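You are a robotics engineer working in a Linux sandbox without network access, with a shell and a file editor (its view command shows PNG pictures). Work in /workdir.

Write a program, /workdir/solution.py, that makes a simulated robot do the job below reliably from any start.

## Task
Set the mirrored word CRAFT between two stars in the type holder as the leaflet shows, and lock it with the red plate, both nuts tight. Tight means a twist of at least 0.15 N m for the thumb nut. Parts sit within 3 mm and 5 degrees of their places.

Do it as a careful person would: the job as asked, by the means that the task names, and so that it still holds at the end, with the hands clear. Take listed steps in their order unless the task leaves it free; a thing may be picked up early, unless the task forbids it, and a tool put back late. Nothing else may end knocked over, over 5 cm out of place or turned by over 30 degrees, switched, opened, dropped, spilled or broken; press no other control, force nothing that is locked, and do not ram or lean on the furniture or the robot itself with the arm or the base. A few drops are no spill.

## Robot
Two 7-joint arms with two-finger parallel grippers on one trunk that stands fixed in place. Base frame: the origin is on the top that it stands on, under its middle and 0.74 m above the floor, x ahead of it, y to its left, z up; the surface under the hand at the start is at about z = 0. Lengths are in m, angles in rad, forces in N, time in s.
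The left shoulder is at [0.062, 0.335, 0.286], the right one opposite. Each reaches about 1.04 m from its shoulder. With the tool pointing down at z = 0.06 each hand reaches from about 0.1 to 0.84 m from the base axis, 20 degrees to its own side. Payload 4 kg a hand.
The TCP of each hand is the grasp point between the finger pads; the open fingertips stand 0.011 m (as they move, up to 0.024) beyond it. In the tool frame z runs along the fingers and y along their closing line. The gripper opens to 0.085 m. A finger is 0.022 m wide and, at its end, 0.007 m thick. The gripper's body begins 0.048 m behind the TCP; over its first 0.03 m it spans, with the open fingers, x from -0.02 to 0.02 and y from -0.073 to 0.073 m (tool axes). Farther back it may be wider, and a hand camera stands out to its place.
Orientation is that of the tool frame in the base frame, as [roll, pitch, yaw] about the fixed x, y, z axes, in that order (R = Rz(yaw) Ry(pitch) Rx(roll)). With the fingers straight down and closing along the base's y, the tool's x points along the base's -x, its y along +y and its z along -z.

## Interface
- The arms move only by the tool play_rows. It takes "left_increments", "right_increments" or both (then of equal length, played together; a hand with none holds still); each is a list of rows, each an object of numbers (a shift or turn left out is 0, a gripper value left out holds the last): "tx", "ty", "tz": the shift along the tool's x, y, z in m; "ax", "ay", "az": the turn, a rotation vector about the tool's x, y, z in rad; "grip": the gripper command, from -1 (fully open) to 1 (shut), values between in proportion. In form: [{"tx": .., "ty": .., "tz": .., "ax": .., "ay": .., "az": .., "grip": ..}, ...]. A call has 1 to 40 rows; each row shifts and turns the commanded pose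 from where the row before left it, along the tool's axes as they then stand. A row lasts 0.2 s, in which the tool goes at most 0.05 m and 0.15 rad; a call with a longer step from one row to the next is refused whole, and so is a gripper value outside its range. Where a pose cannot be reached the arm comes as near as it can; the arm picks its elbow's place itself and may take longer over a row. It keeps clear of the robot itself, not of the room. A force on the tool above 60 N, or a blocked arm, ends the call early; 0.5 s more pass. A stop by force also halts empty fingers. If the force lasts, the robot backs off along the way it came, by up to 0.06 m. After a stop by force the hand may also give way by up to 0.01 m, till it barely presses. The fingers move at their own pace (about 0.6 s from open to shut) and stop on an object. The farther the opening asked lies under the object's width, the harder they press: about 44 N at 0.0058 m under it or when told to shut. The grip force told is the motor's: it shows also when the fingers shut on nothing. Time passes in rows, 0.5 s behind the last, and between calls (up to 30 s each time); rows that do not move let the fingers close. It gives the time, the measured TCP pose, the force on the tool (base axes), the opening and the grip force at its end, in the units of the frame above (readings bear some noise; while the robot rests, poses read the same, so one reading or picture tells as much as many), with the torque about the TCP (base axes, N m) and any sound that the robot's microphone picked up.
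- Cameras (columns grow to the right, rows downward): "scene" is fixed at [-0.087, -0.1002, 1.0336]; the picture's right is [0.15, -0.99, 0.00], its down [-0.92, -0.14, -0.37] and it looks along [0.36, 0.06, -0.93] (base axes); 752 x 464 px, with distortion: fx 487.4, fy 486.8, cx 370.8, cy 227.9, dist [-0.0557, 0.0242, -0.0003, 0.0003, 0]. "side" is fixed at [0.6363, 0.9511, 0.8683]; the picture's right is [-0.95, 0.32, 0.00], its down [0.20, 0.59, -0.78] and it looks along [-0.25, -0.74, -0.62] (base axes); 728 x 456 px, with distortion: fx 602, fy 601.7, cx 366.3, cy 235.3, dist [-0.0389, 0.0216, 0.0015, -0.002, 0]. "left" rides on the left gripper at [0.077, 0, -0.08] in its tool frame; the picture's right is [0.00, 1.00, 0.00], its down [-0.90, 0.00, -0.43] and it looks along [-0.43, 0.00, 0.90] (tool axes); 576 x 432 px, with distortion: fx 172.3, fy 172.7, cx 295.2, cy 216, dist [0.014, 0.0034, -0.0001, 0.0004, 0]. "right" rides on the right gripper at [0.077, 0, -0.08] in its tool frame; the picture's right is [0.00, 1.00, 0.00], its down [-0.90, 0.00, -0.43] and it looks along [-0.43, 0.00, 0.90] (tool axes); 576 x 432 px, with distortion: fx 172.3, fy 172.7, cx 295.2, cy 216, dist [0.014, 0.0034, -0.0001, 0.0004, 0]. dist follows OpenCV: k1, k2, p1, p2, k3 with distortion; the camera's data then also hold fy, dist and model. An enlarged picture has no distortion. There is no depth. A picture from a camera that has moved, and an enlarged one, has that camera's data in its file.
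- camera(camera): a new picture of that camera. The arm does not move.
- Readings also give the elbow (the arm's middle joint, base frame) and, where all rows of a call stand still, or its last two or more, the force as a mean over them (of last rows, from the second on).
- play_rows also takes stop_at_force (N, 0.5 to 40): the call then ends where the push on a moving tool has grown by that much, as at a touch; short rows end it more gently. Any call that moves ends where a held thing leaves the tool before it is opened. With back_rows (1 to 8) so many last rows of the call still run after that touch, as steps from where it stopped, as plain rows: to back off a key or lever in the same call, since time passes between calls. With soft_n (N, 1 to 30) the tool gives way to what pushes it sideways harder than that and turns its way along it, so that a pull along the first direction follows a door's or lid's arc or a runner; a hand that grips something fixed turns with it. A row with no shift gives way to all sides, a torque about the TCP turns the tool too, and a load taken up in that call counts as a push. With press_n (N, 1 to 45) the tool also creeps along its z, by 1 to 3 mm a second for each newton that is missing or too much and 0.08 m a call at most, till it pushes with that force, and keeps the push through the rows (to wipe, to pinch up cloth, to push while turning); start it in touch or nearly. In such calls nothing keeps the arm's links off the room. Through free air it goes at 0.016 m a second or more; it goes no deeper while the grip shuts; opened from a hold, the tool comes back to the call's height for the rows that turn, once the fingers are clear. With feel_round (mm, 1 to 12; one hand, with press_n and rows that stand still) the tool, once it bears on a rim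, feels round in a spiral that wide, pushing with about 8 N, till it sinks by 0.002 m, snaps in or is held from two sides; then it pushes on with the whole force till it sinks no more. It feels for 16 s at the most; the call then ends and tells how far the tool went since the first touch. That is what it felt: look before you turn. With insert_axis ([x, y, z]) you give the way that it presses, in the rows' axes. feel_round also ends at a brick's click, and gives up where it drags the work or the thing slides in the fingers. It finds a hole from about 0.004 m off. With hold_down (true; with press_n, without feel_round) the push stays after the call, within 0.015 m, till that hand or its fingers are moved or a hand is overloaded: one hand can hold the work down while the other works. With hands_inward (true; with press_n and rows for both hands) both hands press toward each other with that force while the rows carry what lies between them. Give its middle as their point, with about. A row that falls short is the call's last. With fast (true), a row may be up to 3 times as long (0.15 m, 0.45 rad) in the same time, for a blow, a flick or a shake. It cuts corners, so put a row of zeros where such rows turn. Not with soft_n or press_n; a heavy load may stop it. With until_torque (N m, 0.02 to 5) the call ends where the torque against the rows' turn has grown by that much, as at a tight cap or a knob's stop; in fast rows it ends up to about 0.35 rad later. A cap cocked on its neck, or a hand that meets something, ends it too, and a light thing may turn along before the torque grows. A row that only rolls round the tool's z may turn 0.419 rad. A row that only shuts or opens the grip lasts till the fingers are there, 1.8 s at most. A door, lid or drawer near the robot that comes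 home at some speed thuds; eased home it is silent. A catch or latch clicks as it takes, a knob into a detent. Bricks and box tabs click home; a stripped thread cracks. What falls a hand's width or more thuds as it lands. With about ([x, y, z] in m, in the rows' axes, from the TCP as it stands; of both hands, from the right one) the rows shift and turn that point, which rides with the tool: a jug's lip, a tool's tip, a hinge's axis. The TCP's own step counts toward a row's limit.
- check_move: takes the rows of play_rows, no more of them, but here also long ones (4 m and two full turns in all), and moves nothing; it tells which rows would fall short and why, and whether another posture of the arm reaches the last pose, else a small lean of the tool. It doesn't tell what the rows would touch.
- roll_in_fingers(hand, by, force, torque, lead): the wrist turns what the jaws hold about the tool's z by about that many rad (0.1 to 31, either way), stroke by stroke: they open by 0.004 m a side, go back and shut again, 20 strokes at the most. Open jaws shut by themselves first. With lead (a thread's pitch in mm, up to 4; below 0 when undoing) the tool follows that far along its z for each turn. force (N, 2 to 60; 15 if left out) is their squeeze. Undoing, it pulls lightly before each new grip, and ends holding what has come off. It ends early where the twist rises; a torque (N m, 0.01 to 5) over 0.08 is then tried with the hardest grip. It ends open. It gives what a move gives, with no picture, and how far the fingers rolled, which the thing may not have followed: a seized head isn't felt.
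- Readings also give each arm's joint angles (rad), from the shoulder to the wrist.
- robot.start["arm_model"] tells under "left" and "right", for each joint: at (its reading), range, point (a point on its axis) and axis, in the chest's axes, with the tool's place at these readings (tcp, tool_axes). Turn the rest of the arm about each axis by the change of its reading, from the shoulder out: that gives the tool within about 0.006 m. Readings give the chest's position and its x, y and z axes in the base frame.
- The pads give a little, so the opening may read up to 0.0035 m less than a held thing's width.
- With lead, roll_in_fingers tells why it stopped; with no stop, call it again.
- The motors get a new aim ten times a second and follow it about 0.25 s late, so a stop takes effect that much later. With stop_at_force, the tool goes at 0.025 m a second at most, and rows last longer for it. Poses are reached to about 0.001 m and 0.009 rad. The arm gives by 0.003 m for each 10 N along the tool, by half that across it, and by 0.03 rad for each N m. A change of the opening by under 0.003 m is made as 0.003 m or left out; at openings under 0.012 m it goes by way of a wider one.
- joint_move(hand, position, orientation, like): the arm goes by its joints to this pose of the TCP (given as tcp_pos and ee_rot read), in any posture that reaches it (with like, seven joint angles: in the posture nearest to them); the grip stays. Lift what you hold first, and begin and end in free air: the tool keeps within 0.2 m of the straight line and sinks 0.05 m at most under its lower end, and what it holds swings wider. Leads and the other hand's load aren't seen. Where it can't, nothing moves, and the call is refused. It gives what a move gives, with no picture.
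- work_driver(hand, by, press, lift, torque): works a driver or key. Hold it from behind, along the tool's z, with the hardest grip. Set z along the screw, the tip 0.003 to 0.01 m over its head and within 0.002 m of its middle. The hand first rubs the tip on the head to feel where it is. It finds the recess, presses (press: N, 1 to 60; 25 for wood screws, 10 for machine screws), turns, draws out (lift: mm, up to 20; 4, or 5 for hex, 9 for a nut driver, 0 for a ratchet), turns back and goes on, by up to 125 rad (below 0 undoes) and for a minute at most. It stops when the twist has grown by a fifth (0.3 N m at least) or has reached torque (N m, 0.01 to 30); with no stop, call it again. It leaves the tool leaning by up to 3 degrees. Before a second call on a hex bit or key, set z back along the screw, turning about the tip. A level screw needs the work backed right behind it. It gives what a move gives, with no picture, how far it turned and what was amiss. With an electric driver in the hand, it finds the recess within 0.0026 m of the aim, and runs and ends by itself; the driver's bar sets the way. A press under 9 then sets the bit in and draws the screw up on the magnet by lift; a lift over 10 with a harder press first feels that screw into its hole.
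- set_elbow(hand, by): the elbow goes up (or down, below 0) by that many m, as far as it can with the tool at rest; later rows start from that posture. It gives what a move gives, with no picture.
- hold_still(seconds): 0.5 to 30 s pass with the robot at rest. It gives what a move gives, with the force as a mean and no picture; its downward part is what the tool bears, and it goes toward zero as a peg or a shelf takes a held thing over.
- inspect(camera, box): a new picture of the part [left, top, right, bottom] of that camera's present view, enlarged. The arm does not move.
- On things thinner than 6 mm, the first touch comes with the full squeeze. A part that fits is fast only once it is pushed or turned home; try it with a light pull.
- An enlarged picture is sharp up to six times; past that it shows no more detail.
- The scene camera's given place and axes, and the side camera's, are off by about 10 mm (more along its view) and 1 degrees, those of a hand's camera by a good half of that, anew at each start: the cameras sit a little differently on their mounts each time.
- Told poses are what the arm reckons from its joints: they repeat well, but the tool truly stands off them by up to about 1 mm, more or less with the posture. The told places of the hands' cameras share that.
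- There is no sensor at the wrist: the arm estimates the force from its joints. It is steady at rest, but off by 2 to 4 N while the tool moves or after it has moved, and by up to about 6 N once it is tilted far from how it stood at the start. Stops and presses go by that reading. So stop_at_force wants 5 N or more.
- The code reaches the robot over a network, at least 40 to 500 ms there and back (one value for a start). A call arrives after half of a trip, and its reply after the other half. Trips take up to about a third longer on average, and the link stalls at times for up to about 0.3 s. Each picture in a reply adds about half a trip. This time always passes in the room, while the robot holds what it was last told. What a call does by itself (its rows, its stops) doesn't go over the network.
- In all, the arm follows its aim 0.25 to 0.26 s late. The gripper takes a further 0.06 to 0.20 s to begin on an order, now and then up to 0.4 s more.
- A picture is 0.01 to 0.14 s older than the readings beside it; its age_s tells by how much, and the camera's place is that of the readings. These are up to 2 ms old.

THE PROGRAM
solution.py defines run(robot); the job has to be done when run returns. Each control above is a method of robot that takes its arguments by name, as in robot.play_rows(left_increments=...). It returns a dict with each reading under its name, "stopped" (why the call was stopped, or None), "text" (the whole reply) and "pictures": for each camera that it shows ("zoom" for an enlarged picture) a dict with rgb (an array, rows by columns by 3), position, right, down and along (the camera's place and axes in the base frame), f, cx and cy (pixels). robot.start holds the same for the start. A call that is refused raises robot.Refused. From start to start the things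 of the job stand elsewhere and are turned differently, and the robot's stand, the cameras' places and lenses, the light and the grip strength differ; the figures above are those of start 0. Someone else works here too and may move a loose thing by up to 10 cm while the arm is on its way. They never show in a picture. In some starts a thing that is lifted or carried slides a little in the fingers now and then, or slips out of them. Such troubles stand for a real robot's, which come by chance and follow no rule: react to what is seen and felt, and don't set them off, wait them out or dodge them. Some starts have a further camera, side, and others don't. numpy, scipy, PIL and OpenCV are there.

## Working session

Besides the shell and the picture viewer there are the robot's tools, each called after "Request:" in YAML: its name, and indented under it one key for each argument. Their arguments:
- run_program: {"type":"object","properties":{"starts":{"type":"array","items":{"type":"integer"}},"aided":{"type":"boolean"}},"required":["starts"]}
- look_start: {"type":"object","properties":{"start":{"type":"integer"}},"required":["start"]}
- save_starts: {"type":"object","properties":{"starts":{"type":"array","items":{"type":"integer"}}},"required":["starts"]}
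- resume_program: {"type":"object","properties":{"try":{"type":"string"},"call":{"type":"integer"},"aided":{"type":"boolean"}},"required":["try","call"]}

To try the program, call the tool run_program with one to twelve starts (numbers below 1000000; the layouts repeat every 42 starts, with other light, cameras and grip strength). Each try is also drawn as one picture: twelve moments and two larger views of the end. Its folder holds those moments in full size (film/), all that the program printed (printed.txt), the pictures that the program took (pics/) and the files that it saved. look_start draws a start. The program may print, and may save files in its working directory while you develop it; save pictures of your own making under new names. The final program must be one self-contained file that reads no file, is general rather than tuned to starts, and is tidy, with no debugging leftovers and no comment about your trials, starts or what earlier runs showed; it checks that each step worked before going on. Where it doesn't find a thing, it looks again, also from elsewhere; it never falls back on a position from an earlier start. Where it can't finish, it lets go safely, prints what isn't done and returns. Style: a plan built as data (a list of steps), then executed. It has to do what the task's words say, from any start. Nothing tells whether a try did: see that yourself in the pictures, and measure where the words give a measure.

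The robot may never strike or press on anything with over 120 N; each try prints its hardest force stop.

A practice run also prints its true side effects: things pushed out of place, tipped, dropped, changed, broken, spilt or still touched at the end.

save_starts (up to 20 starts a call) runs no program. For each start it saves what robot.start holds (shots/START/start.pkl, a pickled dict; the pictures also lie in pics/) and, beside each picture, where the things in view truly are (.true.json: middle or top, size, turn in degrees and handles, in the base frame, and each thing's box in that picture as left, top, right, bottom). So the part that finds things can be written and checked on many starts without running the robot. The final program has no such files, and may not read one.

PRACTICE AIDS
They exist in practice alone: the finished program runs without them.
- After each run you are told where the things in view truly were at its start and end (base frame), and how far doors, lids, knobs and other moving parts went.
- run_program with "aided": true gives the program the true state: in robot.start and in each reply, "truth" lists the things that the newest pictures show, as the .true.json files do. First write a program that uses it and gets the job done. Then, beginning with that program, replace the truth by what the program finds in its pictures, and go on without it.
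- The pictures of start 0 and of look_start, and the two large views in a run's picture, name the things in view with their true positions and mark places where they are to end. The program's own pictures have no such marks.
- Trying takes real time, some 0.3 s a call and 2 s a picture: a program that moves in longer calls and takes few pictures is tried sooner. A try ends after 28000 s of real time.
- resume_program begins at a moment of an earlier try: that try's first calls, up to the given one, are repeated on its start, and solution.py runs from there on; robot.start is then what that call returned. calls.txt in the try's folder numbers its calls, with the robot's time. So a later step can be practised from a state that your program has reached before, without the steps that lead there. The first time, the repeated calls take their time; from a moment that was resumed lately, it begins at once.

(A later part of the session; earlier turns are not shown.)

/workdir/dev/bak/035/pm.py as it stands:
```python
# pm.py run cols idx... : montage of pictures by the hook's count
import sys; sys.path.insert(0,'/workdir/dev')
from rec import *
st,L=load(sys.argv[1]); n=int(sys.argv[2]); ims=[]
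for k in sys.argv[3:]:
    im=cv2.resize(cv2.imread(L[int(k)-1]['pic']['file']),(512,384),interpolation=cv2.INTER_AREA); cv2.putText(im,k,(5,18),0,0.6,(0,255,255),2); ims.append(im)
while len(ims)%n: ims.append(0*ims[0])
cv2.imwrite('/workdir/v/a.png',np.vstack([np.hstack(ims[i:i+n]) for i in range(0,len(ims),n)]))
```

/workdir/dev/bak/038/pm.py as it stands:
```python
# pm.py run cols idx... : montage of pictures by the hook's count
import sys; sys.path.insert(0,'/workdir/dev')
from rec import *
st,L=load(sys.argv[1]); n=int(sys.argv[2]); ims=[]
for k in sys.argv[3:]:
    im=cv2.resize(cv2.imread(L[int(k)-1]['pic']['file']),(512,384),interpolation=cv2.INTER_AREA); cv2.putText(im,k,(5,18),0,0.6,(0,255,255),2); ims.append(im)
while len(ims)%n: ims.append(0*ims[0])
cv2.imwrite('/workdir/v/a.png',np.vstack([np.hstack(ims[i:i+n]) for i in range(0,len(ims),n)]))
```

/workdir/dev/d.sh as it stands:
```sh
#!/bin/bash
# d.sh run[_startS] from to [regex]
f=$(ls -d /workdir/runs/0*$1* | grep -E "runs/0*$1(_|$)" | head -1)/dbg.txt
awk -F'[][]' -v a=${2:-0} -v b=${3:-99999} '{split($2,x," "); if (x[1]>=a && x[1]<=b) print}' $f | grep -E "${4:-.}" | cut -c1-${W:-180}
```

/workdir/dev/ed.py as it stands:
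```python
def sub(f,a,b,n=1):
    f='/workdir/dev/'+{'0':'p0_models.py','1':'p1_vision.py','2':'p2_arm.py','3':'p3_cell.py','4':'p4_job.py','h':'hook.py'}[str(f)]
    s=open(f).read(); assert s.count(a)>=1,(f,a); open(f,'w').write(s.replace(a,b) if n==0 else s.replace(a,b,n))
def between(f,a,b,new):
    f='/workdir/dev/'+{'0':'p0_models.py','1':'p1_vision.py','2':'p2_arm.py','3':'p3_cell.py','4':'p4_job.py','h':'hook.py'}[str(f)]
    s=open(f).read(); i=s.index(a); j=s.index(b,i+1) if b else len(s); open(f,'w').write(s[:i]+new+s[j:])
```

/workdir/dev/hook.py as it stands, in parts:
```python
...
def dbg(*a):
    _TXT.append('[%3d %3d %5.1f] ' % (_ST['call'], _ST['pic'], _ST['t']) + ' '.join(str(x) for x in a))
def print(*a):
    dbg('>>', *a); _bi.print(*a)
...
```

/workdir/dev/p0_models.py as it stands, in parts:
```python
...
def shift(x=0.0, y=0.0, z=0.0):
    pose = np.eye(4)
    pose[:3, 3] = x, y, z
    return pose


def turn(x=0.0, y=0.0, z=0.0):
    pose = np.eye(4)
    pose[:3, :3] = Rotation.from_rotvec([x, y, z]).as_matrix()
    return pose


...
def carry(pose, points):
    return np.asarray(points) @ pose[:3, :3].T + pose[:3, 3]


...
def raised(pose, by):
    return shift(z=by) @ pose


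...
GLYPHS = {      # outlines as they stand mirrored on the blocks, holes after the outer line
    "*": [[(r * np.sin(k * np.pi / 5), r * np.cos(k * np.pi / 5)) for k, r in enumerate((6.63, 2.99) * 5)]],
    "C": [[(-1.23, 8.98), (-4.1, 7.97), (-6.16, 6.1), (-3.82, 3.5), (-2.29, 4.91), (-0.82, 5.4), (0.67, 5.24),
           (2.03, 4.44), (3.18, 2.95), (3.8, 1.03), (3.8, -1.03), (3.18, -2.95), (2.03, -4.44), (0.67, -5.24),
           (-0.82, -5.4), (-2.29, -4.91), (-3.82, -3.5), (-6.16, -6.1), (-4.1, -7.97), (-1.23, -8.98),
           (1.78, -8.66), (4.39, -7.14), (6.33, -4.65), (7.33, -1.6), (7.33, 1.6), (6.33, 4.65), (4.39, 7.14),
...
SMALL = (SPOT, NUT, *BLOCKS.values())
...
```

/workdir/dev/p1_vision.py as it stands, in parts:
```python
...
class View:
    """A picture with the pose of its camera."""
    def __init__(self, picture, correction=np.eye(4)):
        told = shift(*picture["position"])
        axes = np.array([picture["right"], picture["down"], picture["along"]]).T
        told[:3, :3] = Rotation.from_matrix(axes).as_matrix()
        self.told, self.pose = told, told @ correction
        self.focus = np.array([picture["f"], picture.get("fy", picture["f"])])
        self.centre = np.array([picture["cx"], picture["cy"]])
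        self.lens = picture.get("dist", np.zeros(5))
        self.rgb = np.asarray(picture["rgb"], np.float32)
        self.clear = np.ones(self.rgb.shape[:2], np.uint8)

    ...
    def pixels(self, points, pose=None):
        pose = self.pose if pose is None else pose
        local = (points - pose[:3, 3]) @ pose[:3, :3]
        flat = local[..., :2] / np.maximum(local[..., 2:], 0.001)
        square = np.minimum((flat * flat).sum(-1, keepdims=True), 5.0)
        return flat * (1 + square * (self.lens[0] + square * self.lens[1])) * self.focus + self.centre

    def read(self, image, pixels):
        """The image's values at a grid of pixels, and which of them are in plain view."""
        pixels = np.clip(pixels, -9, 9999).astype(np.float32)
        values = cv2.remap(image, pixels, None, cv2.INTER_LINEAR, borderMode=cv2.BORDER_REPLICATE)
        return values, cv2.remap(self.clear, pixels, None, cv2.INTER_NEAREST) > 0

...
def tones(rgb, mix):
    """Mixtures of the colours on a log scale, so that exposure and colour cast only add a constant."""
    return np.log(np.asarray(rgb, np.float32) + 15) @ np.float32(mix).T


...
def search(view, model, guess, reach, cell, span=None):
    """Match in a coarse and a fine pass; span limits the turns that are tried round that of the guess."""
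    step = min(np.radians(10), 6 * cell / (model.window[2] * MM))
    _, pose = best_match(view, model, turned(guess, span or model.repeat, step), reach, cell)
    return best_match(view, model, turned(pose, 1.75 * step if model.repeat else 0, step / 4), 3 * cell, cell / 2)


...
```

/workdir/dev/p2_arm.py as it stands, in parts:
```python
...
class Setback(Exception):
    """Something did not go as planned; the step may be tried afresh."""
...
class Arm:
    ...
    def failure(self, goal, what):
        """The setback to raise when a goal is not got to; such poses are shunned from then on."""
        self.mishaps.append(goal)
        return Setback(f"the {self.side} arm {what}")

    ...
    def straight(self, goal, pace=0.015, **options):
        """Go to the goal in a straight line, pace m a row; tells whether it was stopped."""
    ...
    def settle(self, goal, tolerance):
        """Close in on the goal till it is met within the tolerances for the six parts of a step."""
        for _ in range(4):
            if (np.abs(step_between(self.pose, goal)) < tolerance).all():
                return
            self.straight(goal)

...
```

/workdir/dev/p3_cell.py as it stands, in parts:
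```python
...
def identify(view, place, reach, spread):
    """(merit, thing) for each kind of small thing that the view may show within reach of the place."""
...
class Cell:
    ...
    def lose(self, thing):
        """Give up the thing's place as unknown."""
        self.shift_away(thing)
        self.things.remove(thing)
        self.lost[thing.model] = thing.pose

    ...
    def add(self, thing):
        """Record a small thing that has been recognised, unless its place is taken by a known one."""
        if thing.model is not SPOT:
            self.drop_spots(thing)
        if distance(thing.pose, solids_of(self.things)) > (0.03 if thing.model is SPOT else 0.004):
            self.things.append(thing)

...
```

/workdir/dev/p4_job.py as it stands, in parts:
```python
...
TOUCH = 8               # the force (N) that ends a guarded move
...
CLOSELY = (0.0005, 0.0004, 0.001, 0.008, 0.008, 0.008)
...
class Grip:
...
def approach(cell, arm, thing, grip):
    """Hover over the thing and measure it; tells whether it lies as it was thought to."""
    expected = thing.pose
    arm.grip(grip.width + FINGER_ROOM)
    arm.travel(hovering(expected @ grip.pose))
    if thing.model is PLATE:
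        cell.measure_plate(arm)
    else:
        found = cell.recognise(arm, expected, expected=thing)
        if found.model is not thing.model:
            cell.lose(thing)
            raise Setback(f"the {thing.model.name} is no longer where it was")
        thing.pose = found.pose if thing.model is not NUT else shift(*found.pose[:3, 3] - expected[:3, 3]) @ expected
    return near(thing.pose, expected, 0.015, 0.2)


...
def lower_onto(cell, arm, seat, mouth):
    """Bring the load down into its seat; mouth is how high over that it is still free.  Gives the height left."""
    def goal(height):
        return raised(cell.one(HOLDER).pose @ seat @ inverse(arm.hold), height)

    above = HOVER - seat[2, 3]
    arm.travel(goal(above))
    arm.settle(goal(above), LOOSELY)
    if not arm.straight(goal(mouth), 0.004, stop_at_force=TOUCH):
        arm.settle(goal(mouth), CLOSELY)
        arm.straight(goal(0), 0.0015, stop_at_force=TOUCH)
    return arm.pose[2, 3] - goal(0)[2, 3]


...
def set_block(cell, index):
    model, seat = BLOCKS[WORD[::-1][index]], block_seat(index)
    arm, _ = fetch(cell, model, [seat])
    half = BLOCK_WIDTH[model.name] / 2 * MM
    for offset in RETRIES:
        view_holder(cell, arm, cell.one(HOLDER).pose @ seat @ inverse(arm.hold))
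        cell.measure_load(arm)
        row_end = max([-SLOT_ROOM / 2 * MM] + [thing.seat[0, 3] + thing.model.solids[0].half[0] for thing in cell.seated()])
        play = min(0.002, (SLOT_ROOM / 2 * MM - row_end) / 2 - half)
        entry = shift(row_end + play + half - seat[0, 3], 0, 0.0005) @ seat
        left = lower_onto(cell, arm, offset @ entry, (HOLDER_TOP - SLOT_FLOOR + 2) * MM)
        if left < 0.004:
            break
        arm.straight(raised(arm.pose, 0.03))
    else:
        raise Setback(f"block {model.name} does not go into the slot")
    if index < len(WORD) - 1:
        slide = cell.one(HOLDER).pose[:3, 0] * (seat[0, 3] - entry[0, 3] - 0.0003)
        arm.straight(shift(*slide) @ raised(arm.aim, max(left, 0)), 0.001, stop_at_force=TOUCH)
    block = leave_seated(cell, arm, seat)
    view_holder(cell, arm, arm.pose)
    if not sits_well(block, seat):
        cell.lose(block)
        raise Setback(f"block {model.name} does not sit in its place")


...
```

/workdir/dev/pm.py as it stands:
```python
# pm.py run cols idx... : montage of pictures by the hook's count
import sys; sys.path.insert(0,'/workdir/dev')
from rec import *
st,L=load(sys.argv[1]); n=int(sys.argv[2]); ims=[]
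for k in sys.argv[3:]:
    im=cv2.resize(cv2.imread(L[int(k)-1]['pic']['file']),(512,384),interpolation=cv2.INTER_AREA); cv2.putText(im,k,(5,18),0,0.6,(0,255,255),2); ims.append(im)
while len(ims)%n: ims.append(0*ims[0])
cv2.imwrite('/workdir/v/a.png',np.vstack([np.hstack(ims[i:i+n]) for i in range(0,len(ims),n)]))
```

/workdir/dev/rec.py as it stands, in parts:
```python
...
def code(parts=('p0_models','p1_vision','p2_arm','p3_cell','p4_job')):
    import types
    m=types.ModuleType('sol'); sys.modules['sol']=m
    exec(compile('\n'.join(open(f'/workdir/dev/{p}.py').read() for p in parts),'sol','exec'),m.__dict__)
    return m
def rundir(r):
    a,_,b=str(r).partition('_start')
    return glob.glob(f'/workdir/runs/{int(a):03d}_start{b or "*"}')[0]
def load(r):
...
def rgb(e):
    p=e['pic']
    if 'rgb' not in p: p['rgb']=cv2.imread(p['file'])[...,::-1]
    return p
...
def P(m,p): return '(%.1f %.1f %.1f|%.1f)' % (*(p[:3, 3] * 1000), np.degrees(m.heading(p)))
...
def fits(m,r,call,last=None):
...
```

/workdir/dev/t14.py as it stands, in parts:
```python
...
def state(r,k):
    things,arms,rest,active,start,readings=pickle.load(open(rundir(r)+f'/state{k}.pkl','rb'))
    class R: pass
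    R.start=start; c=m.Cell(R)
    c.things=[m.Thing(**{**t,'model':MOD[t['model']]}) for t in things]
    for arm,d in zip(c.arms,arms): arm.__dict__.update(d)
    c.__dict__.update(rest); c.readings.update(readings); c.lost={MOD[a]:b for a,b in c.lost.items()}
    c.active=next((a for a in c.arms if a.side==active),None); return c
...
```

View /workdir/v/a.png

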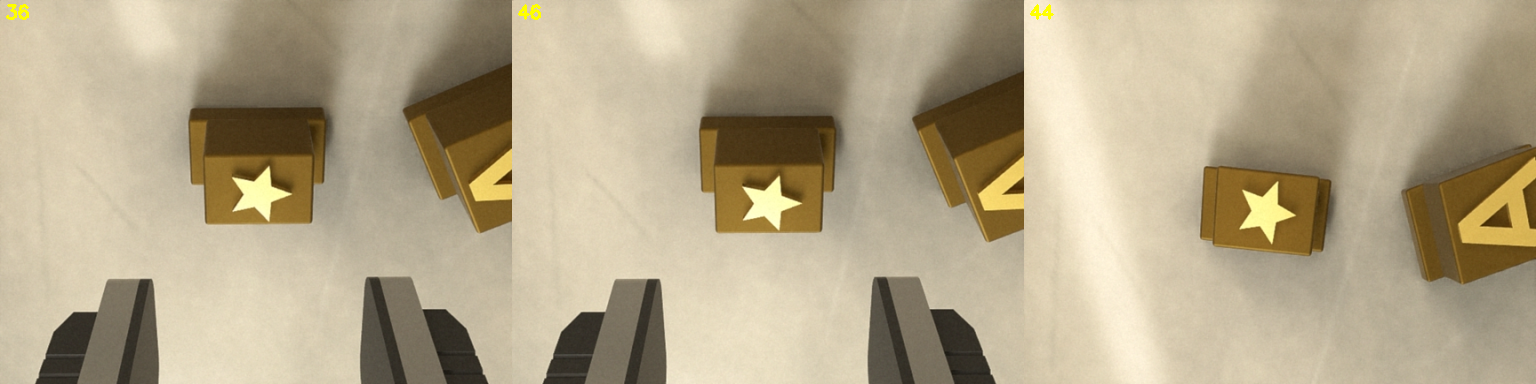

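```bash
cd /workdir/dev && cat > t27.py <<'E'
from rec import *
m=code()
F=fits(m,'40_start27',77); v=F[0]['views'][0]
place=m.shift(0.2052,0.2244)
for model in m.SMALL[1:]:
    s,p=m.search(v,model,place,0.026,0.001); print(model.name,'%.2f'%s,P(m,p))
print([(round(a,2),t.model.name,P(m,t.pose)) for a,t in m.identify(v,place,0.026,m.FLAT)])
t=m.shift(0.206,0.226)@m.turn(z=np.radians(-108.6))
for name,pt in (('gold',(0,0,28)),('top',(5,8,26.7)),('table',(0,40,0))):
    c=v.read(v.rgb,v.pixels(m.carry(t,np.array([pt])*1e-3))[None])[0][0,0]; print(name,c,m.tones(c,m.GILT))
for c in (m.GOLD,m.BROWN,m.TABLE): print(c,m.tones(c,m.GILT))
for f in F: print(f['sup'],P(m,f['pose']),P(m,f['res']))
E
python3 t27.py; ls t1[0-9].py; head -30 t17.py t18.py | cut -c1-200
```

```text
nut 0.27 (210.2 233.9 0.0|-0.0)
* 0.52 (206.7 226.4 0.0|-180.0)
C 0.38 (208.8 230.0 0.0|-110.0)
R 0.38 (210.4 230.6 0.0|-155.0)
A 0.42 (205.7 230.5 0.0|47.5)
F 0.57 (210.0 231.1 0.0|-132.5)
T 0.43 (201.3 233.6 0.0|-157.5)
K 0.45 (205.9 230.9 0.0|-102.5)
L 0.80 (206.1 238.4 0.0|-105.0)
[(np.float64(2.43), 'L', '(206.2 238.2 0.0|-103.2)')]
gold [254.05 253.05 178.28] [2.74 0.   5.94]
top [147.17 111.88  48.08] [2.35 0.1  5.84]
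table [125.33  94.41  36.75] [2.27 0.1  5.75]
(215, 180, 85) [2.55 0.07 6.16]
(90, 64, 22) [2.11 0.11 5.47]
(186, 176, 154) [2.61 0.02 5.44]
0.45454545454545453 (206.3 238.4 0.0|-103.5) (206.1 238.2 -0.1|-103.0)
t10.py
t11.py
t12.py
t13.py
t14.py
t15.py
t16.py
t17.py
t18.py
t19.py
==> t17.py <==
import sys; sys.path.insert(0,'/workdir/dev')
from rec import *
m=code(); rows=[]
for a in sys.argv[1:]:
    r,c=a.split(':'); F=fits(m,r,int(c)); v=F[0]['views'][0]; ims=[]
    o=sorted(m.identify(v,max(F,key=lambda f:f['sup'])['res'],0.02,np.array(F[-1]['spread'])+(0,0,0,0,0,0.1*(F[-1]['spread'][5]==0))),key=lambda o:-o[0])
    for s,t in (o+o)[:2]:
        print(a,t.model.name,'%.2f cov %.2f'%(s,m.coverage(v,t)))
        im=cv2.cvtColor(((v.tinted(t.model)+1)*127).astype(np.uint8),cv2.COLOR_GRAY2BGR)
        cv2.drawContours(im,cv2.findContours(np.uint8(v.without(t.solids()).clear<v.clear),cv2.RETR_LIST,cv2.CHAIN_APPROX_NONE)[0],-1,(0,0,255),1); ims.append(im)
    ims=[np.uint8(v.rgb[...,::-1])]+ims+[0*v.rgb.astype(np.uint8)]*(2-len(ims))
    rows.append(np.hstack([cv2.resize(i,(432,324),interpolation=cv2.INTER_AREA) for i in ims]))
cv2.imwrite('/workdir/v/a.png',np.vstack(rows))

==> t18.py <==
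import sys,re,zlib; sys.path.insert(0,'/workdir/dev')
from rec import *
m=code()
from dataclasses import replace
def gild(view,model,pose):
    xs,ys=np.meshgrid(np.arange(-14,14.1,0.5),np.arange(-11,11.1,0.5))
    pts=m.carry(pose,np.dstack([xs,ys,0*xs+m.GLYPH_TOP])*m.MM)
    tone,seen=view.read(m.tones(view.rgb,m.GILT[2]),view.pixels(pts))
    glyph=cv2.fillPoly(np.zeros(xs.shape,np.uint8),[np.int32(np.round((np.array(l)+(14,11))*2)) for l in m.GLYPHS[model.name]],1)>0
    gold=(tone>np.median(tone[glyph])-0.25)
    return (gold&glyph&seen).sum()/max(((gold|glyph)&seen).sum(),1)
for r in sys.argv[1:]:
    st,L=load(r); F=pickle.load(open(rundir(r)+'/fits.pkl','rb')); out=[]; lo=[]
    for line in open(rundir(r)+'/dbg.txt'):
        g=re.match(r'\[ *(\d+) +(\d+) .*\] recognise (.*) \((\S+) (\S+) \S+\|(\S+)\)',line)
        if not g or g[3] in('nut','small thing'): continue
        f=[f for f in F if f[0]==int(g[1]) and f[1][0][0]==int(g[2])]
        if not f: continue
        idx,vp,z=f[0][1][0]; v=m.View(rgb(L[idx-1])); v.pose=vp; v.clear=np.frombuffer(zlib.decompress(z),np.uint8).reshape(v.clear.shape).copy()
        o=[]
        for model in m.BLOCKS.values():
            s,p=m.search(v,model,m.shift(float(g[4])/1e3,float(g[5])/1e3),0.01,0.001)
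            if s<0.6: continue
            p,sup,_=m.fit([v],model.edges,p,np.array(f[-1][4])+(0,0,0,0,0,0.1*(f[-1][4][5]==0)))
            if s+sup>1.3:
                w=m.best_match(v,replace(model,window=(0,28,28,22),mix=(0*m.LIGHTNESS,0*m.LIGHTNESS,m.GILT[2])),[p],0,0.0005)[0]
                o.append((s+sup,model.name,gild(v,model,p),w))
        o.sort(reverse=True)
        if o: lo.append(o[0][2:])
        if len(o)>1: out.append(f"{g[1]}:"+','.join('%s %.2f/%.2f/%.2f'%(n,a,b,c) for a,n,b,c in o[:2]))
```

```bash
cd /workdir/dev && cat > t28.py <<'E'
# colours of gold and of the table in recognise views
import re,zlib
from rec import *
m=code()
G=[];T=[]
for d in sorted(glob.glob('/workdir/runs/029_*')+glob.glob('/workdir/runs/040_*')):
    r=os.path.basename(d); st,L=load(r); F=pickle.load(open(d+'/fits.pkl','rb')); g_=[];t_=[]
    for line in open(d+'/dbg.txt'):
        g=re.match(r'\[ *(\d+) +(\d+) .*\] recognise (.*) \((\S+) (\S+) \S+\|(\S+)\)',line)
        if not g or g[3] in('nut','small thing'): continue
        f=[f for f in F if f[0]==int(g[1]) and f[1][0][0]==int(g[2])]
        if not f: continue
        idx,vp,z=f[0][1][0]; v=m.View(rgb(L[idx-1])); v.pose=vp
        pose=m.shift(float(g[4])/1e3,float(g[5])/1e3)@m.turn(z=np.radians(float(g[6])))
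        x,y=np.meshgrid(np.arange(-14,14.1,0.5),np.arange(-11,11.1,0.5))
        col,_=v.read(v.rgb,v.pixels(m.carry(pose,np.dstack([x,y,0*x+28])*1e-3)))
        gl=cv2.erode(cv2.fillPoly(np.zeros(x.shape,np.uint8),[np.int32(np.round(np.add(l,(14,11))*2)) for l in m.GLYPHS[g[3]]],1),np.ones((3,3),np.uint8))>0
        top=(~cv2.dilate(gl.astype(np.uint8),np.ones((9,9),np.uint8)).astype(bool))&(abs(x)<6)&(abs(y)<10)
        g_.append(np.r_[np.median(col[gl],0),np.median(col[top],0) if top.any() else (0,0,0)])
        b=cv2.blur(v.rgb,(5,5)); tab=(b[...,1]>240)&(cv2.erode(np.uint8(b[...,1]>225),np.ones((61,61),np.uint8))>0)
        if tab.sum()>100: t_.append(b[tab][np.argsort(b[tab][:,2])[int(tab.sum()*0.05)]])
        del L[idx-1]['pic']['rgb']
    g_=np.array(g_); print(r,len(g_),'clipped',(g_[:,1]>245).sum(),'max gold',g_[g_[:,2].argmax()].astype(int),'table',min(t_,key=lambda c:c[2]).astype(int) if t_ else None)
E
python3 t28.py
```

```text
029_start101 18 clipped 0 max gold [246 223 123 103  72  24] table None
029_start102 21 clipped 0 max gold [232 210 120  92  69  25] table None
029_start103 19 clipped 0 max gold [254 224 119 103  75  30] table None
029_start105 21 clipped 0 max gold [206 176  90  80  59  21] table None
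029_start106 81 clipped 2 max gold [254 241 134 107  83  31] table [253 240 200]
029_start107 18 clipped 0 max gold [237 236 152 103  82  36] table None
029_start108 26 clipped 0 max gold [250 221 130 106  83  48] table None
029_start9 20 clipped 0 max gold [228 210 116  90  70  28] table None
029_start96 18 clipped 0 max gold [247 235 141 101  80  33] table None
029_start97 19 clipped 4 max gold [254 254 194 130 102  43] table [249 246 226]
029_start98 23 clipped 2 max gold [254 254 176 141 102  38] table [254 244 224]
029_start99 19 clipped 0 max gold [238 222 138 101  75  29] table None
040_start2 17 clipped 2 max gold [254 254 164 124  95  35] table None
040_start20 10 clipped 3 max gold [254 254 187 137 106  49] table [254 240 207]
040_start25 23 clipped 0 max gold [231 212 121 103  80  36] table None
040_start26 26 clipped 1 max gold [254 245 143 111  81  30] table None
040_start27 29 clipped 10 max gold [254 253 172 140 102  43] table [253 241 211]
040_start28 21 clipped 0 max gold [251 229 132 107  80  34] table [249 240 220]
040_start30 28 clipped 0 max gold [210 189 109  89  67  30] table None
040_start31 23 clipped 4 max gold [254 254 164 125  96  39] table [254 254 254]
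040_start32 19 clipped 0 max gold [225 210 115  96  76  30] table None
040_start33 22 clipped 0 max gold [248 220 118  93  70  26] table None
```

```bash
cd /workdir/dev && python3 - <<'E'
from ed import *
sub(1,'''        self.rgb = np.asarray(picture["rgb"], np.float32)
''','''        self.rgb = np.array(picture["rgb"], np.float32)
        green, blue = self.rgb[..., 1], self.rgb[..., 2]
        blue[(green > 245) & (green - blue > 48)] = 120     # gold that glare has bleached gets its colour back
''')
sub(4,'''            cell.lose(thing)
            raise Setback(f"the {thing.model.name} is no longer where it was")''','''            cell.lose(thing)
            raise arm.failure(arm.pose, f"does not see the {thing.model.name} where it was")''')
sub(4,'''        arm.settle(goal(mouth), CLOSELY)
        arm.straight(goal(0), 0.0015, stop_at_force=TOUCH)
''','''        arm.settle(goal(mouth), CLOSELY)
        if arm.straight(goal(0), 0.0015, stop_at_force=TOUCH):      # a first touch may be a mere graze
            arm.straight(goal(0), 0.0015, stop_at_force=TOUCH)
''')
sub(4,"raised(arm.aim, max(left, 0))","raised(arm.aim, max(arm.pose[2, 3] - arm.aim[2, 3], 0))")
E
python3 t27.py | head -11; W=170 ./d.sh 40_start20 0 330 '>>|SIL|patches|STOP|SOUND|check|recognise nut|TAKE' | head -50
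```

```text
nut 0.27 (210.2 233.9 0.0|-0.0)
* 0.83 (206.5 226.6 0.0|-107.5)
C 0.39 (209.3 229.8 0.0|-110.0)
R 0.38 (210.4 230.3 0.0|-152.5)
A 0.44 (206.1 230.2 0.0|50.0)
F 0.58 (210.0 231.1 0.0|-132.5)
T 0.47 (202.0 233.0 0.0|-147.5)
K 0.49 (206.3 230.8 0.0|-102.5)
L 0.80 (206.1 238.4 0.0|-102.5)
[(np.float64(3.96), '*', '(206.5 226.4 0.0|-108.8)'), (np.float64(2.4), 'L', '(206.3 237.9 0.0|-101.2)')]
gold [254.05 253.05 120.  ] [2.68 0.   6.33]
[  6   4   2.2] >> Done: find the leaflet
[ 61  29  77.8] recognise nut (219.4 -32.2 0.0|-0.0) (3.3s)
[106  42 155.2] >> Setback in 'find the parts': not to be seen: nut
[109  43 160.4] patches nut (297.7 22.7 0.0|-0.0) (305.3 -51.1 0.0|-0.0) 
[130  50 176.9] SIL nut 7 views merit 0.00 centre [334.14   4.45  13.44] tilt 143 up [ 0.6  0.  -0.8] (1.2s)
[151  57 201.6] SIL nut 7 views merit 0.22 centre [293.92 -52.17   7.45] tilt 3 up [ 0.05 -0.    1.  ] (1.2s)
[155  59 207.7] patches nut (427.8 -144.2 0.0|-0.0) 
[176  66 232.5] SIL nut 7 views merit 0.03 centre [ 448.62 -127.24   13.65] tilt 58 up [ 0.85 -0.    0.53] (1.0s)
[179  67 235.7] patches nut  
[182  68 239.4] patches nut (434.9 170.0 0.0|-0.0) (262.9 216.2 0.0|-0.0) (417.8 -20.4 0.0|-0.0) (391.5 -52.4 0.0|-0.0) (302.5 24.1 0.0|-0.0) (405.5 -104.4 0.0|-0.0) (452
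[203  75 254.2] SIL nut 7 views merit 0.01 centre [402.91 -25.78   5.92] tilt 6 up [ 0.1 -0.   1. ] (2.4s)
[225  83 274.9] SIL nut 7 views merit 0.01 centre [387.32 -27.57   6.18] tilt 4 up [ 0.07 -0.    1.  ] (2.2s)
[231  85 285.3] patches nut  
[236  86 293.3] patches nut (79.7 27.0 0.0|-0.0) 
[245  89 304.2] >> Setback in 'find the parts': the right arm finds no free way
[248  90 315.5] patches nut  
[251  91 320.7] patches nut (430.1 -147.6 0.0|-0.0) 
[272  98 344.8] SIL nut 7 views merit 0.02 centre [ 452.33 -126.7    27.17] tilt 67 up [ 0.92 -0.    0.38] (1.1s)
[275  99 348.1] patches nut  
[278 100 351.6] patches nut (435.4 171.2 0.0|-0.0) (452.1 127.9 0.0|-0.0) (262.6 217.1 0.0|-0.0) (417.5 -21.2 0.0|-0.0) (394.0 -62.7 0.0|-0.0) (302.2 23.7 0.0|-0.0) (452.
[299 107 366.6] SIL nut 7 views merit 0.00 centre [387.51 -26.11   6.34] tilt 3 up [0.05 0.   1.  ] (2.5s)
[321 115 387.9] SIL nut 7 views merit 0.02 centre [432.83 -63.28  18.11] tilt 116 up [ 0.9  -0.   -0.44] (3.0s)
```

```bash
cd /workdir/dev && W=210 ./d.sh 40_start20 0 250 'travel' | awk '$2<107 || $2>225' | cut -c1-150 | sed 's/err \[[^]]*\]//' | head -40;  grep -E "STOP|SOUND|SIL nut . views merit 0.[5-9]|TAKE|did not|REFUSED" -B1 ../runs/040_start20/dbg.txt | grep -v '^--' | cut -c1-230 | head -40; python3 pm.py 40_start20 3 35 38 40 85 86 88
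```

```text
[  8   4  13.3] travel right (283.8 -612.0 200.0|-51.6)  j [-0.05  0.39  1.14  1.98 -0.42  1.03  0.48] (7.3s)
[ 10   4  16.6] travel left (440.0 170.0 320.0|91.7)  j [ 0.74  0.25  0.45  1.54 -0.11  1.37 -1.88] (3.0s)
[ 14   6  22.9] travel left (409.0 143.7 200.0|-28.1)  j [ 0.53  0.33  0.06  1.84 -0.02  0.98  0.03] (6.8s)
[ 17   7  26.4] travel left (490.4 138.7 85.0|-115.1)  j [ 0.22  0.68 -0.3   1.73  0.27  0.78  1.36] (4.5s)
[ 20   8  29.9] travel left (371.3 160.6 80.0|-28.6)  j [ 0.59  0.48  0.13  2.13 -0.11  0.54  0.12] (4.1s)
[ 23   9  31.2] travel left (438.9 123.8 75.0|-28.6)  j [ 0.58  0.6   0.12  1.88 -0.11  0.67  0.11] 
[ 26  10  34.5] travel left (451.2 68.6 85.0|57.4)  j [ 0.95  0.69  0.56  1.75 -0.48  0.83 -1.17] (4.8s)
[ 29  11  36.8] travel left (440.0 170.0 320.0|91.7)  j [ 1.05  0.32  0.9   1.54 -0.25  1.41 -1.73] 
[ 42  22  53.0] travel left (283.8 612.0 200.0|51.6)  j [-0.22  0.32  0.88  1.96 -0.29  0.99  0.34] (4.3s)
[ 44  22  58.4] travel right (412.3 93.8 200.0|50.3)  j [ 1.17  0.69  0.55  1.29 -0.36  1.26  0.26] (6.8s)
[ 47  23  62.4] travel right (435.6 189.0 85.0|-35.7)  j [ 1.25  1.08  0.79  1.   -0.7   1.31 -1.2 ] (3.4s)
[ 50  24  65.7] travel right (388.7 65.7 80.0|50.3)  j [ 1.15  0.76  0.45  1.59 -0.41  0.88  0.34] (3.0s)
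[ 53  25  67.0] travel right (438.2 125.1 75.0|50.3)  j [ 1.11  0.92  0.47  1.25 -0.42  1.06  0.28] 
[ 56  26  70.4] travel right (494.8 125.8 85.0|136.2)  j [ 0.85  0.96  0.1   1.05 -0.09  1.14  1.63] (3.7s)
[ 59  27  77.8] travel right (440.0 -170.0 320.0|-91.7)  j [ 1.26  0.45  1.31  1.55 -0.43  1.48 -1.53] (6.7s)
[ 63  29  84.0] travel right (283.8 -612.0 200.0|-51.6)  j [-0.12  0.36  1.02  1.96 -0.36  1.01  0.41] (3.7s)
[ 65  29  87.7] travel left (580.0 100.0 320.0|91.7)  j [ 0.79  0.74  0.92  0.92 -0.56  1.7  -1.7 ] (3.8s)
[ 68  30  92.7] travel left (283.8 612.0 200.0|51.6)  j [-0.23  0.32  0.87  1.97 -0.3   0.99  0.35] (4.6s)
[ 70  30  96.4] travel right (580.0 -100.0 320.0|-91.7)  j [ 0.83  0.79  1.11  0.91 -0.7   1.76 -1.63] (3.6s)
[ 73  31 101.3] travel right (283.8 -612.0 200.0|-51.6)  j [-0.13  0.36  1.02  1.97 -0.37  1.01  0.43] (4.2s)
[ 75  31 106.0] travel left (300.0 0.0 320.0|-0.0)  j [ 1.18  0.24  0.31  1.55 -0.08  1.37 -0.86] (3.2s)
[ 80  34 113.4] travel left (283.8 612.0 200.0|51.6)  j [-0.23  0.32  0.87  1.96 -0.29  0.99  0.34] (4.8s)
[ 82  34 117.3] travel right (300.0 0.0 320.0|-0.0)  j [ 1.39  0.26  0.59  1.56 -0.14  1.37 -0.78] (4.8s)
[ 85  35 122.6] travel right (283.8 -612.0 200.0|-51.6)  j [-0.13  0.36  1.02  1.97 -0.36  1.01  0.42] (5.0s)
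[ 87  35 127.1] travel left (420.0 20.0 320.0|-80.2)  j [ 0.77  0.4   0.09  1.31 -0.03  1.43  0.72] (4.4s)
[ 91  37 133.7] travel left (283.8 612.0 200.0|51.6)  j [-0.23  0.32  0.87  1.97 -0.29  0.98  0.34] (5.5s)
[ 93  37 139.0] travel right (420.0 -20.0 320.0|80.2)  j [ 0.9   0.4   0.31  1.32 -0.12  1.44  0.8 ] (4.5s)
[ 96  38 145.2] travel right (283.8 -612.0 200.0|-51.6)  j [-0.12  0.37  1.03  1.96 -0.36  1.02  0.42] (6.0s)
[ 98  38 147.4] travel left (470.0 360.0 320.0|-0.0)  j [ 0.34  0.26  0.55  1.54 -0.14  1.37  0.22] 
[102  40 152.2] travel left (283.8 612.0 200.0|51.6)  j [-0.22  0.32  0.87  1.97 -0.3   0.99  0.34] (3.4s)
[104  40 155.2] travel right (470.0 -360.0 320.0|-0.0)  j [ 0.49  0.29  0.76  1.55 -0.2   1.38  0.29] (3.4s)
[108  42 160.4] travel right (346.4 -55.2 200.0|45.8)  j [ 1.05  0.34  0.38  1.84 -0.15  0.99  0.2 ] (4.7s)
[111  43 163.2] travel right (384.0 -32.6 125.0|45.8)  j [ 0.99  0.54  0.36  1.81 -0.25  0.84  0.3 ] 
[114  44 166.0] travel right (293.0 125.1 125.0|14.2)  j [ 1.4   0.69  0.51  1.55 -0.38  0.99 -0.54] 
[117  45 168.6] travel right (206.6 69.8 125.0|74.2)  j [ 1.38  0.5   0.23  1.86 -0.15  0.8   0.23] 
[120  46 170.4] travel right (174.5 -52.5 125.0|102.7)  j [ 1.24  0.28  0.09  2.24 -0.04  0.62  0.67] 
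[123  47 172.1] travel right (278.3 -156.6 125.0|131.1)  j [ 0.32  0.28 -0.42  2.29  0.19  0.61  1.41] 
[126  48 175.3] travel right (317.0 -156.6 125.0|48.9)  j [ 0.55  0.3  -0.06  2.21  0.03  0.63  0.23] (3.5s)
[129  49 176.9] travel right (244.0 -32.6 125.0|45.8)  j [ 0.95  0.38 -0.09  2.08  0.06  0.69 -0.28] 
[132  50 180.7] travel right (391.6 -106.4 125.0|45.8)  j [ 0.56  0.46 -0.04  1.93  0.03  0.76  0.18] (3.2s)
[818 280 936.1] recognise small thing (390.1 -27.0 0.0|-127.1) 
[820 280 943.0] STOP stopped in row 12 (right hand): the force on the tool passed its limit at 66 N (the readings are from after the stop); the commanded pose is now the measured one
[820 280 943.0] >> Setback in 'find the parts': the right arm did not get where it was sent
[820 280 943.0] STEP 105 at call 820
[822 280 946.3] >> Setback in 'find the parts': the right arm did not get where it was sent
[987 335 1121.2] travel right (106.3 -48.0 125.0|108.9) err [0.46 -0.93 0.80|-5.6 -2.0 -2.0] j [ 0.47  0.83 -1.51  2.25  0.98  1.09 -0.65] 
[988 336 1121.2] SIL nut 5 views merit 0.95 centre [75.25 26.92  5.27] tilt 1 up [0.02 0.   1.  ] (0.8s)
[1009 343 1178.1] travel right (95.9 -42.8 125.0|108.9) err [-0.71 -0.21 0.20|0.4 -4.0 -2.0] j [ 0.5   0.81 -1.48  2.24  0.96  1.07 -0.64] 
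[1010 344 1178.1] SIL nut 5 views merit 0.93 centre [75.17 27.47  5.22] tilt 2 up [ 0.03 -0.    1.  ] (1.8s)
[1031 351 1234.7] travel right (97.2 -42.4 125.0|108.9) err [1.31 -0.38 -0.40|-5.6 4.0 3.0] j [ 0.51  0.77 -1.44  2.24  0.94  1.03 -0.62] 
[1032 352 1234.7] SIL nut 5 views merit 0.95 centre [75.36 27.43  5.57] tilt 1 up [ 0.03 -0.    1.  ] (1.7s)
[1053 359 1287.8] travel right (96.9 -42.7 125.0|108.9) err [-0.01 -0.52 -1.10|-0.6 -4.0 5.0] j [ 0.51  0.74 -1.42  2.24  0.91  1.   -0.58] 
[1054 360 1287.8] SIL nut 5 views merit 0.95 centre [75.11 27.25  5.92] tilt 176 up [ 0.07  0.   -1.  ] (2.0s)
[1075 367 1337.7] travel right (97.0 -42.9 125.0|108.9) err [-0.83 0.24 -0.10|-5.6 -4.0 -2.0] j [ 0.52  0.72 -1.39  2.24  0.9   0.98 -0.56] 
[1076 368 1337.7] SIL nut 5 views merit 0.95 centre [75.13 27.5   5.91] tilt 176 up [ 0.07  0.   -1.  ] (1.9s)
[1083 370 1375.3] travel right (119.7 66.0 76.6|41.1) err [0.70 -1.03 0.30|-4.0 -3.9 -0.4] j [ 0.74  1.19 -0.97  1.36  0.4   1.48 -0.96] 
[1083 370 1375.3] TAKE nut right w 23 q [ 0.53  1.23  0.03 -0.51 -0.7  -0.  ] cost 4.3 strain 1.5 residual 0
[1085 370 1378.8] straight False (88.1 38.4 26.6|41.1) err [0.05 -0.15 -0.33|4.2 2.1 -0.4] F [1.0, 0.6, 1.8] 
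[1086 370 1380.4] STOP stopped in row 1 (right hand): the held thing left the tool; the commanded pose is now the measured one
[1086 370 1380.4] grip 0.0 -> 0.0 
[1086 370 1380.4] >> Setback in 'stand up what has fallen': the right arm did not close its fingers on the nut
[1105 375 1405.1] travel right (88.2 -47.4 125.0|108.9) err [-0.09 0.36 0.30|-0.6 3.0 3.0] j [ 0.52  0.72 -1.4   2.26  0.9   0.97 -0.6 ] 
[1106 376 1405.1] SIL nut 5 views merit 0.93 centre [65.42 22.18  5.3 ] tilt 179 up [ 0.03  0.   -1.  ] (0.5s)
[1128 384 1459.2] travel right (88.9 -45.1 125.0|108.9) err [0.05 -0.35 0.30|-1.6 -0.0 3.0] j [ 0.54  0.69 -1.37  2.25  0.88  0.95 -0.56] 
[1129 385 1459.2] SIL nut 5 views merit 0.95 centre [64.93 22.08  5.81] tilt 4 up [0.07 0.   1.  ] (0.4s)
[1175 401 1542.6] travel right (95.3 -46.3 125.0|108.9) err [0.81 -0.79 0.20|-3.6 -0.0 3.0] j [ 0.5   0.85 -1.53  2.25  0.99  1.12 -0.7 ] 
[1176 402 1542.6] SIL nut 5 views merit 0.92 centre [64.89 22.2   5.79] tilt 2 up [ 0.03 -0.    1.  ] (0.5s)
[1221 417 1622.8] travel right (95.2 -46.4 125.0|108.9) err [0.10 0.46 0.00|-6.6 4.0 5.0] j [ 0.5   0.87 -1.55  2.25  1.01  1.14 -0.73] 
[1222 418 1622.8] SIL nut 5 views merit 0.95 centre [65.12 22.27  5.57] tilt 2 up [ 0.03 -0.    1.  ] (0.6s)
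[1244 426 1674.5] travel right (89.2 -45.3 125.0|108.9) err [0.78 0.07 0.10|3.6 -2.0 1.0] j [ 0.52  0.83 -1.5   2.24  0.97  1.09 -0.69] 
[1245 427 1674.5] SIL nut 5 views merit 0.93 centre [64.97 21.86  5.35] tilt 2 up [ 0.03 -0.    1.  ] (0.6s)
[1267 435 1724.1] travel right (89.1 -44.9 125.0|108.9) err [0.24 0.65 -0.30|1.6 -2.0 -3.0] j [ 0.52  0.82 -1.5   2.24  0.97  1.08 -0.68] 
[1268 436 1724.1] SIL nut 5 views merit 0.91 centre [65.5  22.37  5.35] tilt 2 up [ 0.04 -0.    1.  ] (0.6s)
```

View /workdir/v/a.png

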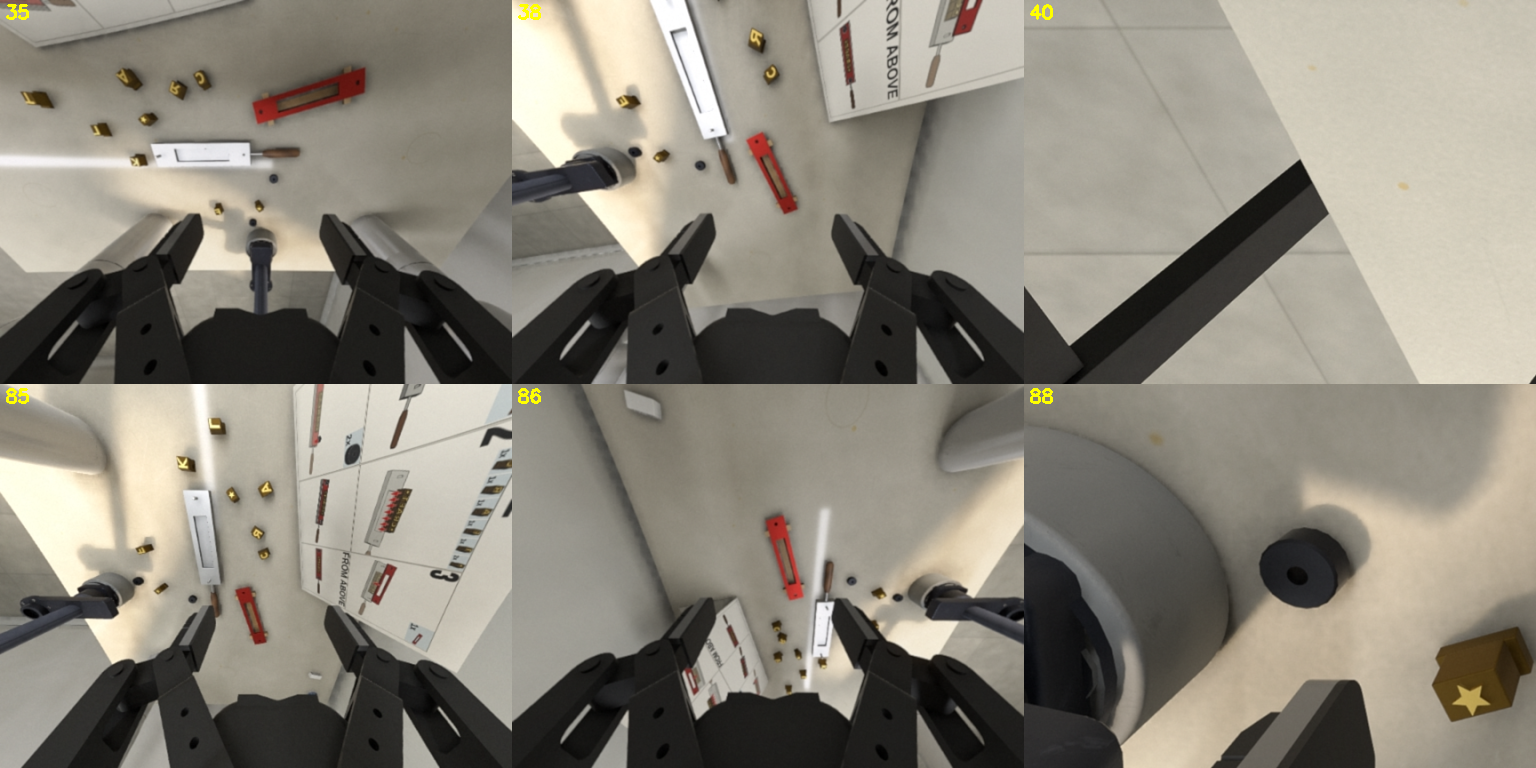

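```bash
cd /workdir/dev && W=250 ./d.sh 40_start20 812 826 'travel|STOP|SOUND|straight|check' ; cat > t29.py <<'E'
from rec import *
from t14 import state, m
st,log=pickle.load(open(rundir('40_start20')+'/log.pkl','rb'))
log=[e for e in log if isinstance(e[2],dict)]
for k in (816,817,818,819,820,821):
    n,kw,r=log[k]
    print(k+1,n,len(kw.get('right_increments',[])),r.get('right_tcp_pos'),r.get('right_ee_rot'),r.get('right_elbow'),r.get('right_joint angles'),r.get('right_wrist_force'))
c=state('40_start20',105)
print([(t.model.name,P(m,t.pose)) for t in c.things if t.model in (m.LEAFLET,m.HOLDER)])
print(log[819][2]['text'][-700:])
E
python3 t29.py
```

```text
[813 277 934.2] travel right (386.0 -189.4 125.0|17.3) err [-0.11 -0.26 0.00|2.6 -2.0 2.8] j [-0.4   0.75 -1.24  2.05  0.86  1.01 -0.99] 
[816 278 936.1] travel right (335.8 -100.5 125.0|45.8) err [-0.26 -0.77 0.30|-3.6 -4.0 2.0] j [-0.12  0.81 -1.3   2.03  0.92  1.08 -0.83] 
[820 280 943.0] STOP stopped in row 12 (right hand): the force on the tool passed its limit at 66 N (the readings are from after the stop); the commanded pose is now the measured one
[824 280 948.0] travel right (383.1 -75.1 200.0|77.3) err [-0.31 0.75 -0.30|7.6 3.0 -1.0] j [-0.14  0.87 -1.49  1.75  0.88  1.38 -0.16] 
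817 inspect 0 None None None None None
818 inspect 0 None None None None None
819 check_move 6 None None None None None
820 play_rows 12 [0.6995, -0.3733, 0.1217] [-3.133, -0.08, -0.258] [0.3911, -0.4931, 0.4881] [-0.436, 1.084, -0.983, 1.058, 0.892, 1.304, -0.663] [-0.4, 2.0, -0.4]
821 check_move 6 None None None None None
822 play_rows 12 [0.3533, -0.0549, 0.2219] [-3.105, 0.005, 0.783] [0.335, -0.367, 0.6019] [-0.094, 0.735, -1.4, 1.742, 0.716, 1.311, -0.674] [1.4, -1.2, 0.4]
[('holder', '(285.3 148.1 0.0|-88.8)'), ('leaflet', '(594.5 233.7 0.0|-80.0)')]
 0.6829]
right_tcp_pos: [0.6995, -0.3733, 0.1217]
right_ee_rot: [-3.133, -0.08, -0.258]
right_wrist_force: [-0.4, 2.0, -0.4]
right_wrist_torque: [-0.41, 0.3, 0.06]
right_grip_width: 0.0853
right_finger_force: 0.0
right_joint angles: [-0.436, 1.084, -0.983, 1.058, 0.892, 1.304, -0.663]
right_elbow: [0.3911, -0.4931, 0.4881]
right joints allow a turn about the tool's z of: [3.142, -3.84]
chest position: [0.0002, -0.0001, 0.2858]
chest axes: [[1.0, 0.0, -0.0002], [0.0, 1.0, 0.0], [0.0002, 0.0, 1.0]]
stops so far: 1, the hardest at 66 N
stopped in row 12 (right hand): the force on the tool passed its limit at 66 N (the readings are from after the stop); the commanded pose is now the measured one
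```

```bash
cd /workdir && python3 - <<'E'
import cv2, numpy as np, glob, json, os
ims=[]
for s in sorted(int(x) for x in os.listdir('shots')):
    f=f'shots/{s}/pics/000_side.png'
    if os.path.exists(f):
        im=cv2.resize(cv2.imread(f),(256,160),interpolation=cv2.INTER_AREA); cv2.putText(im,str(s),(3,16),0,0.6,(0,255,255),2); ims.append(im)
print(len(ims))
while len(ims)%6: ims.append(0*ims[0])
cv2.imwrite('v/a.png',np.vstack([np.hstack(ims[i:i+6]) for i in range(0,len(ims),6)]))
print(json.load(open('shots/20/pics/000_side.json')))
E
```

```text
52
{'position': [0.5262, -0.6421, 1.0981], 'right': [0.9518, 0.3068, 0.0], 'down': [0.2423, -0.7516, -0.6135], 'along': [-0.1882, 0.5839, -0.7897], 'f': 602.0, 'cx': 366.3, 'cy': 235.3, 'fy': 601.7, 'dist': [-0.0389, 0.0216, 0.0015, -0.002, 0], 'model': 'radial', 'age_s': 0.127}
```

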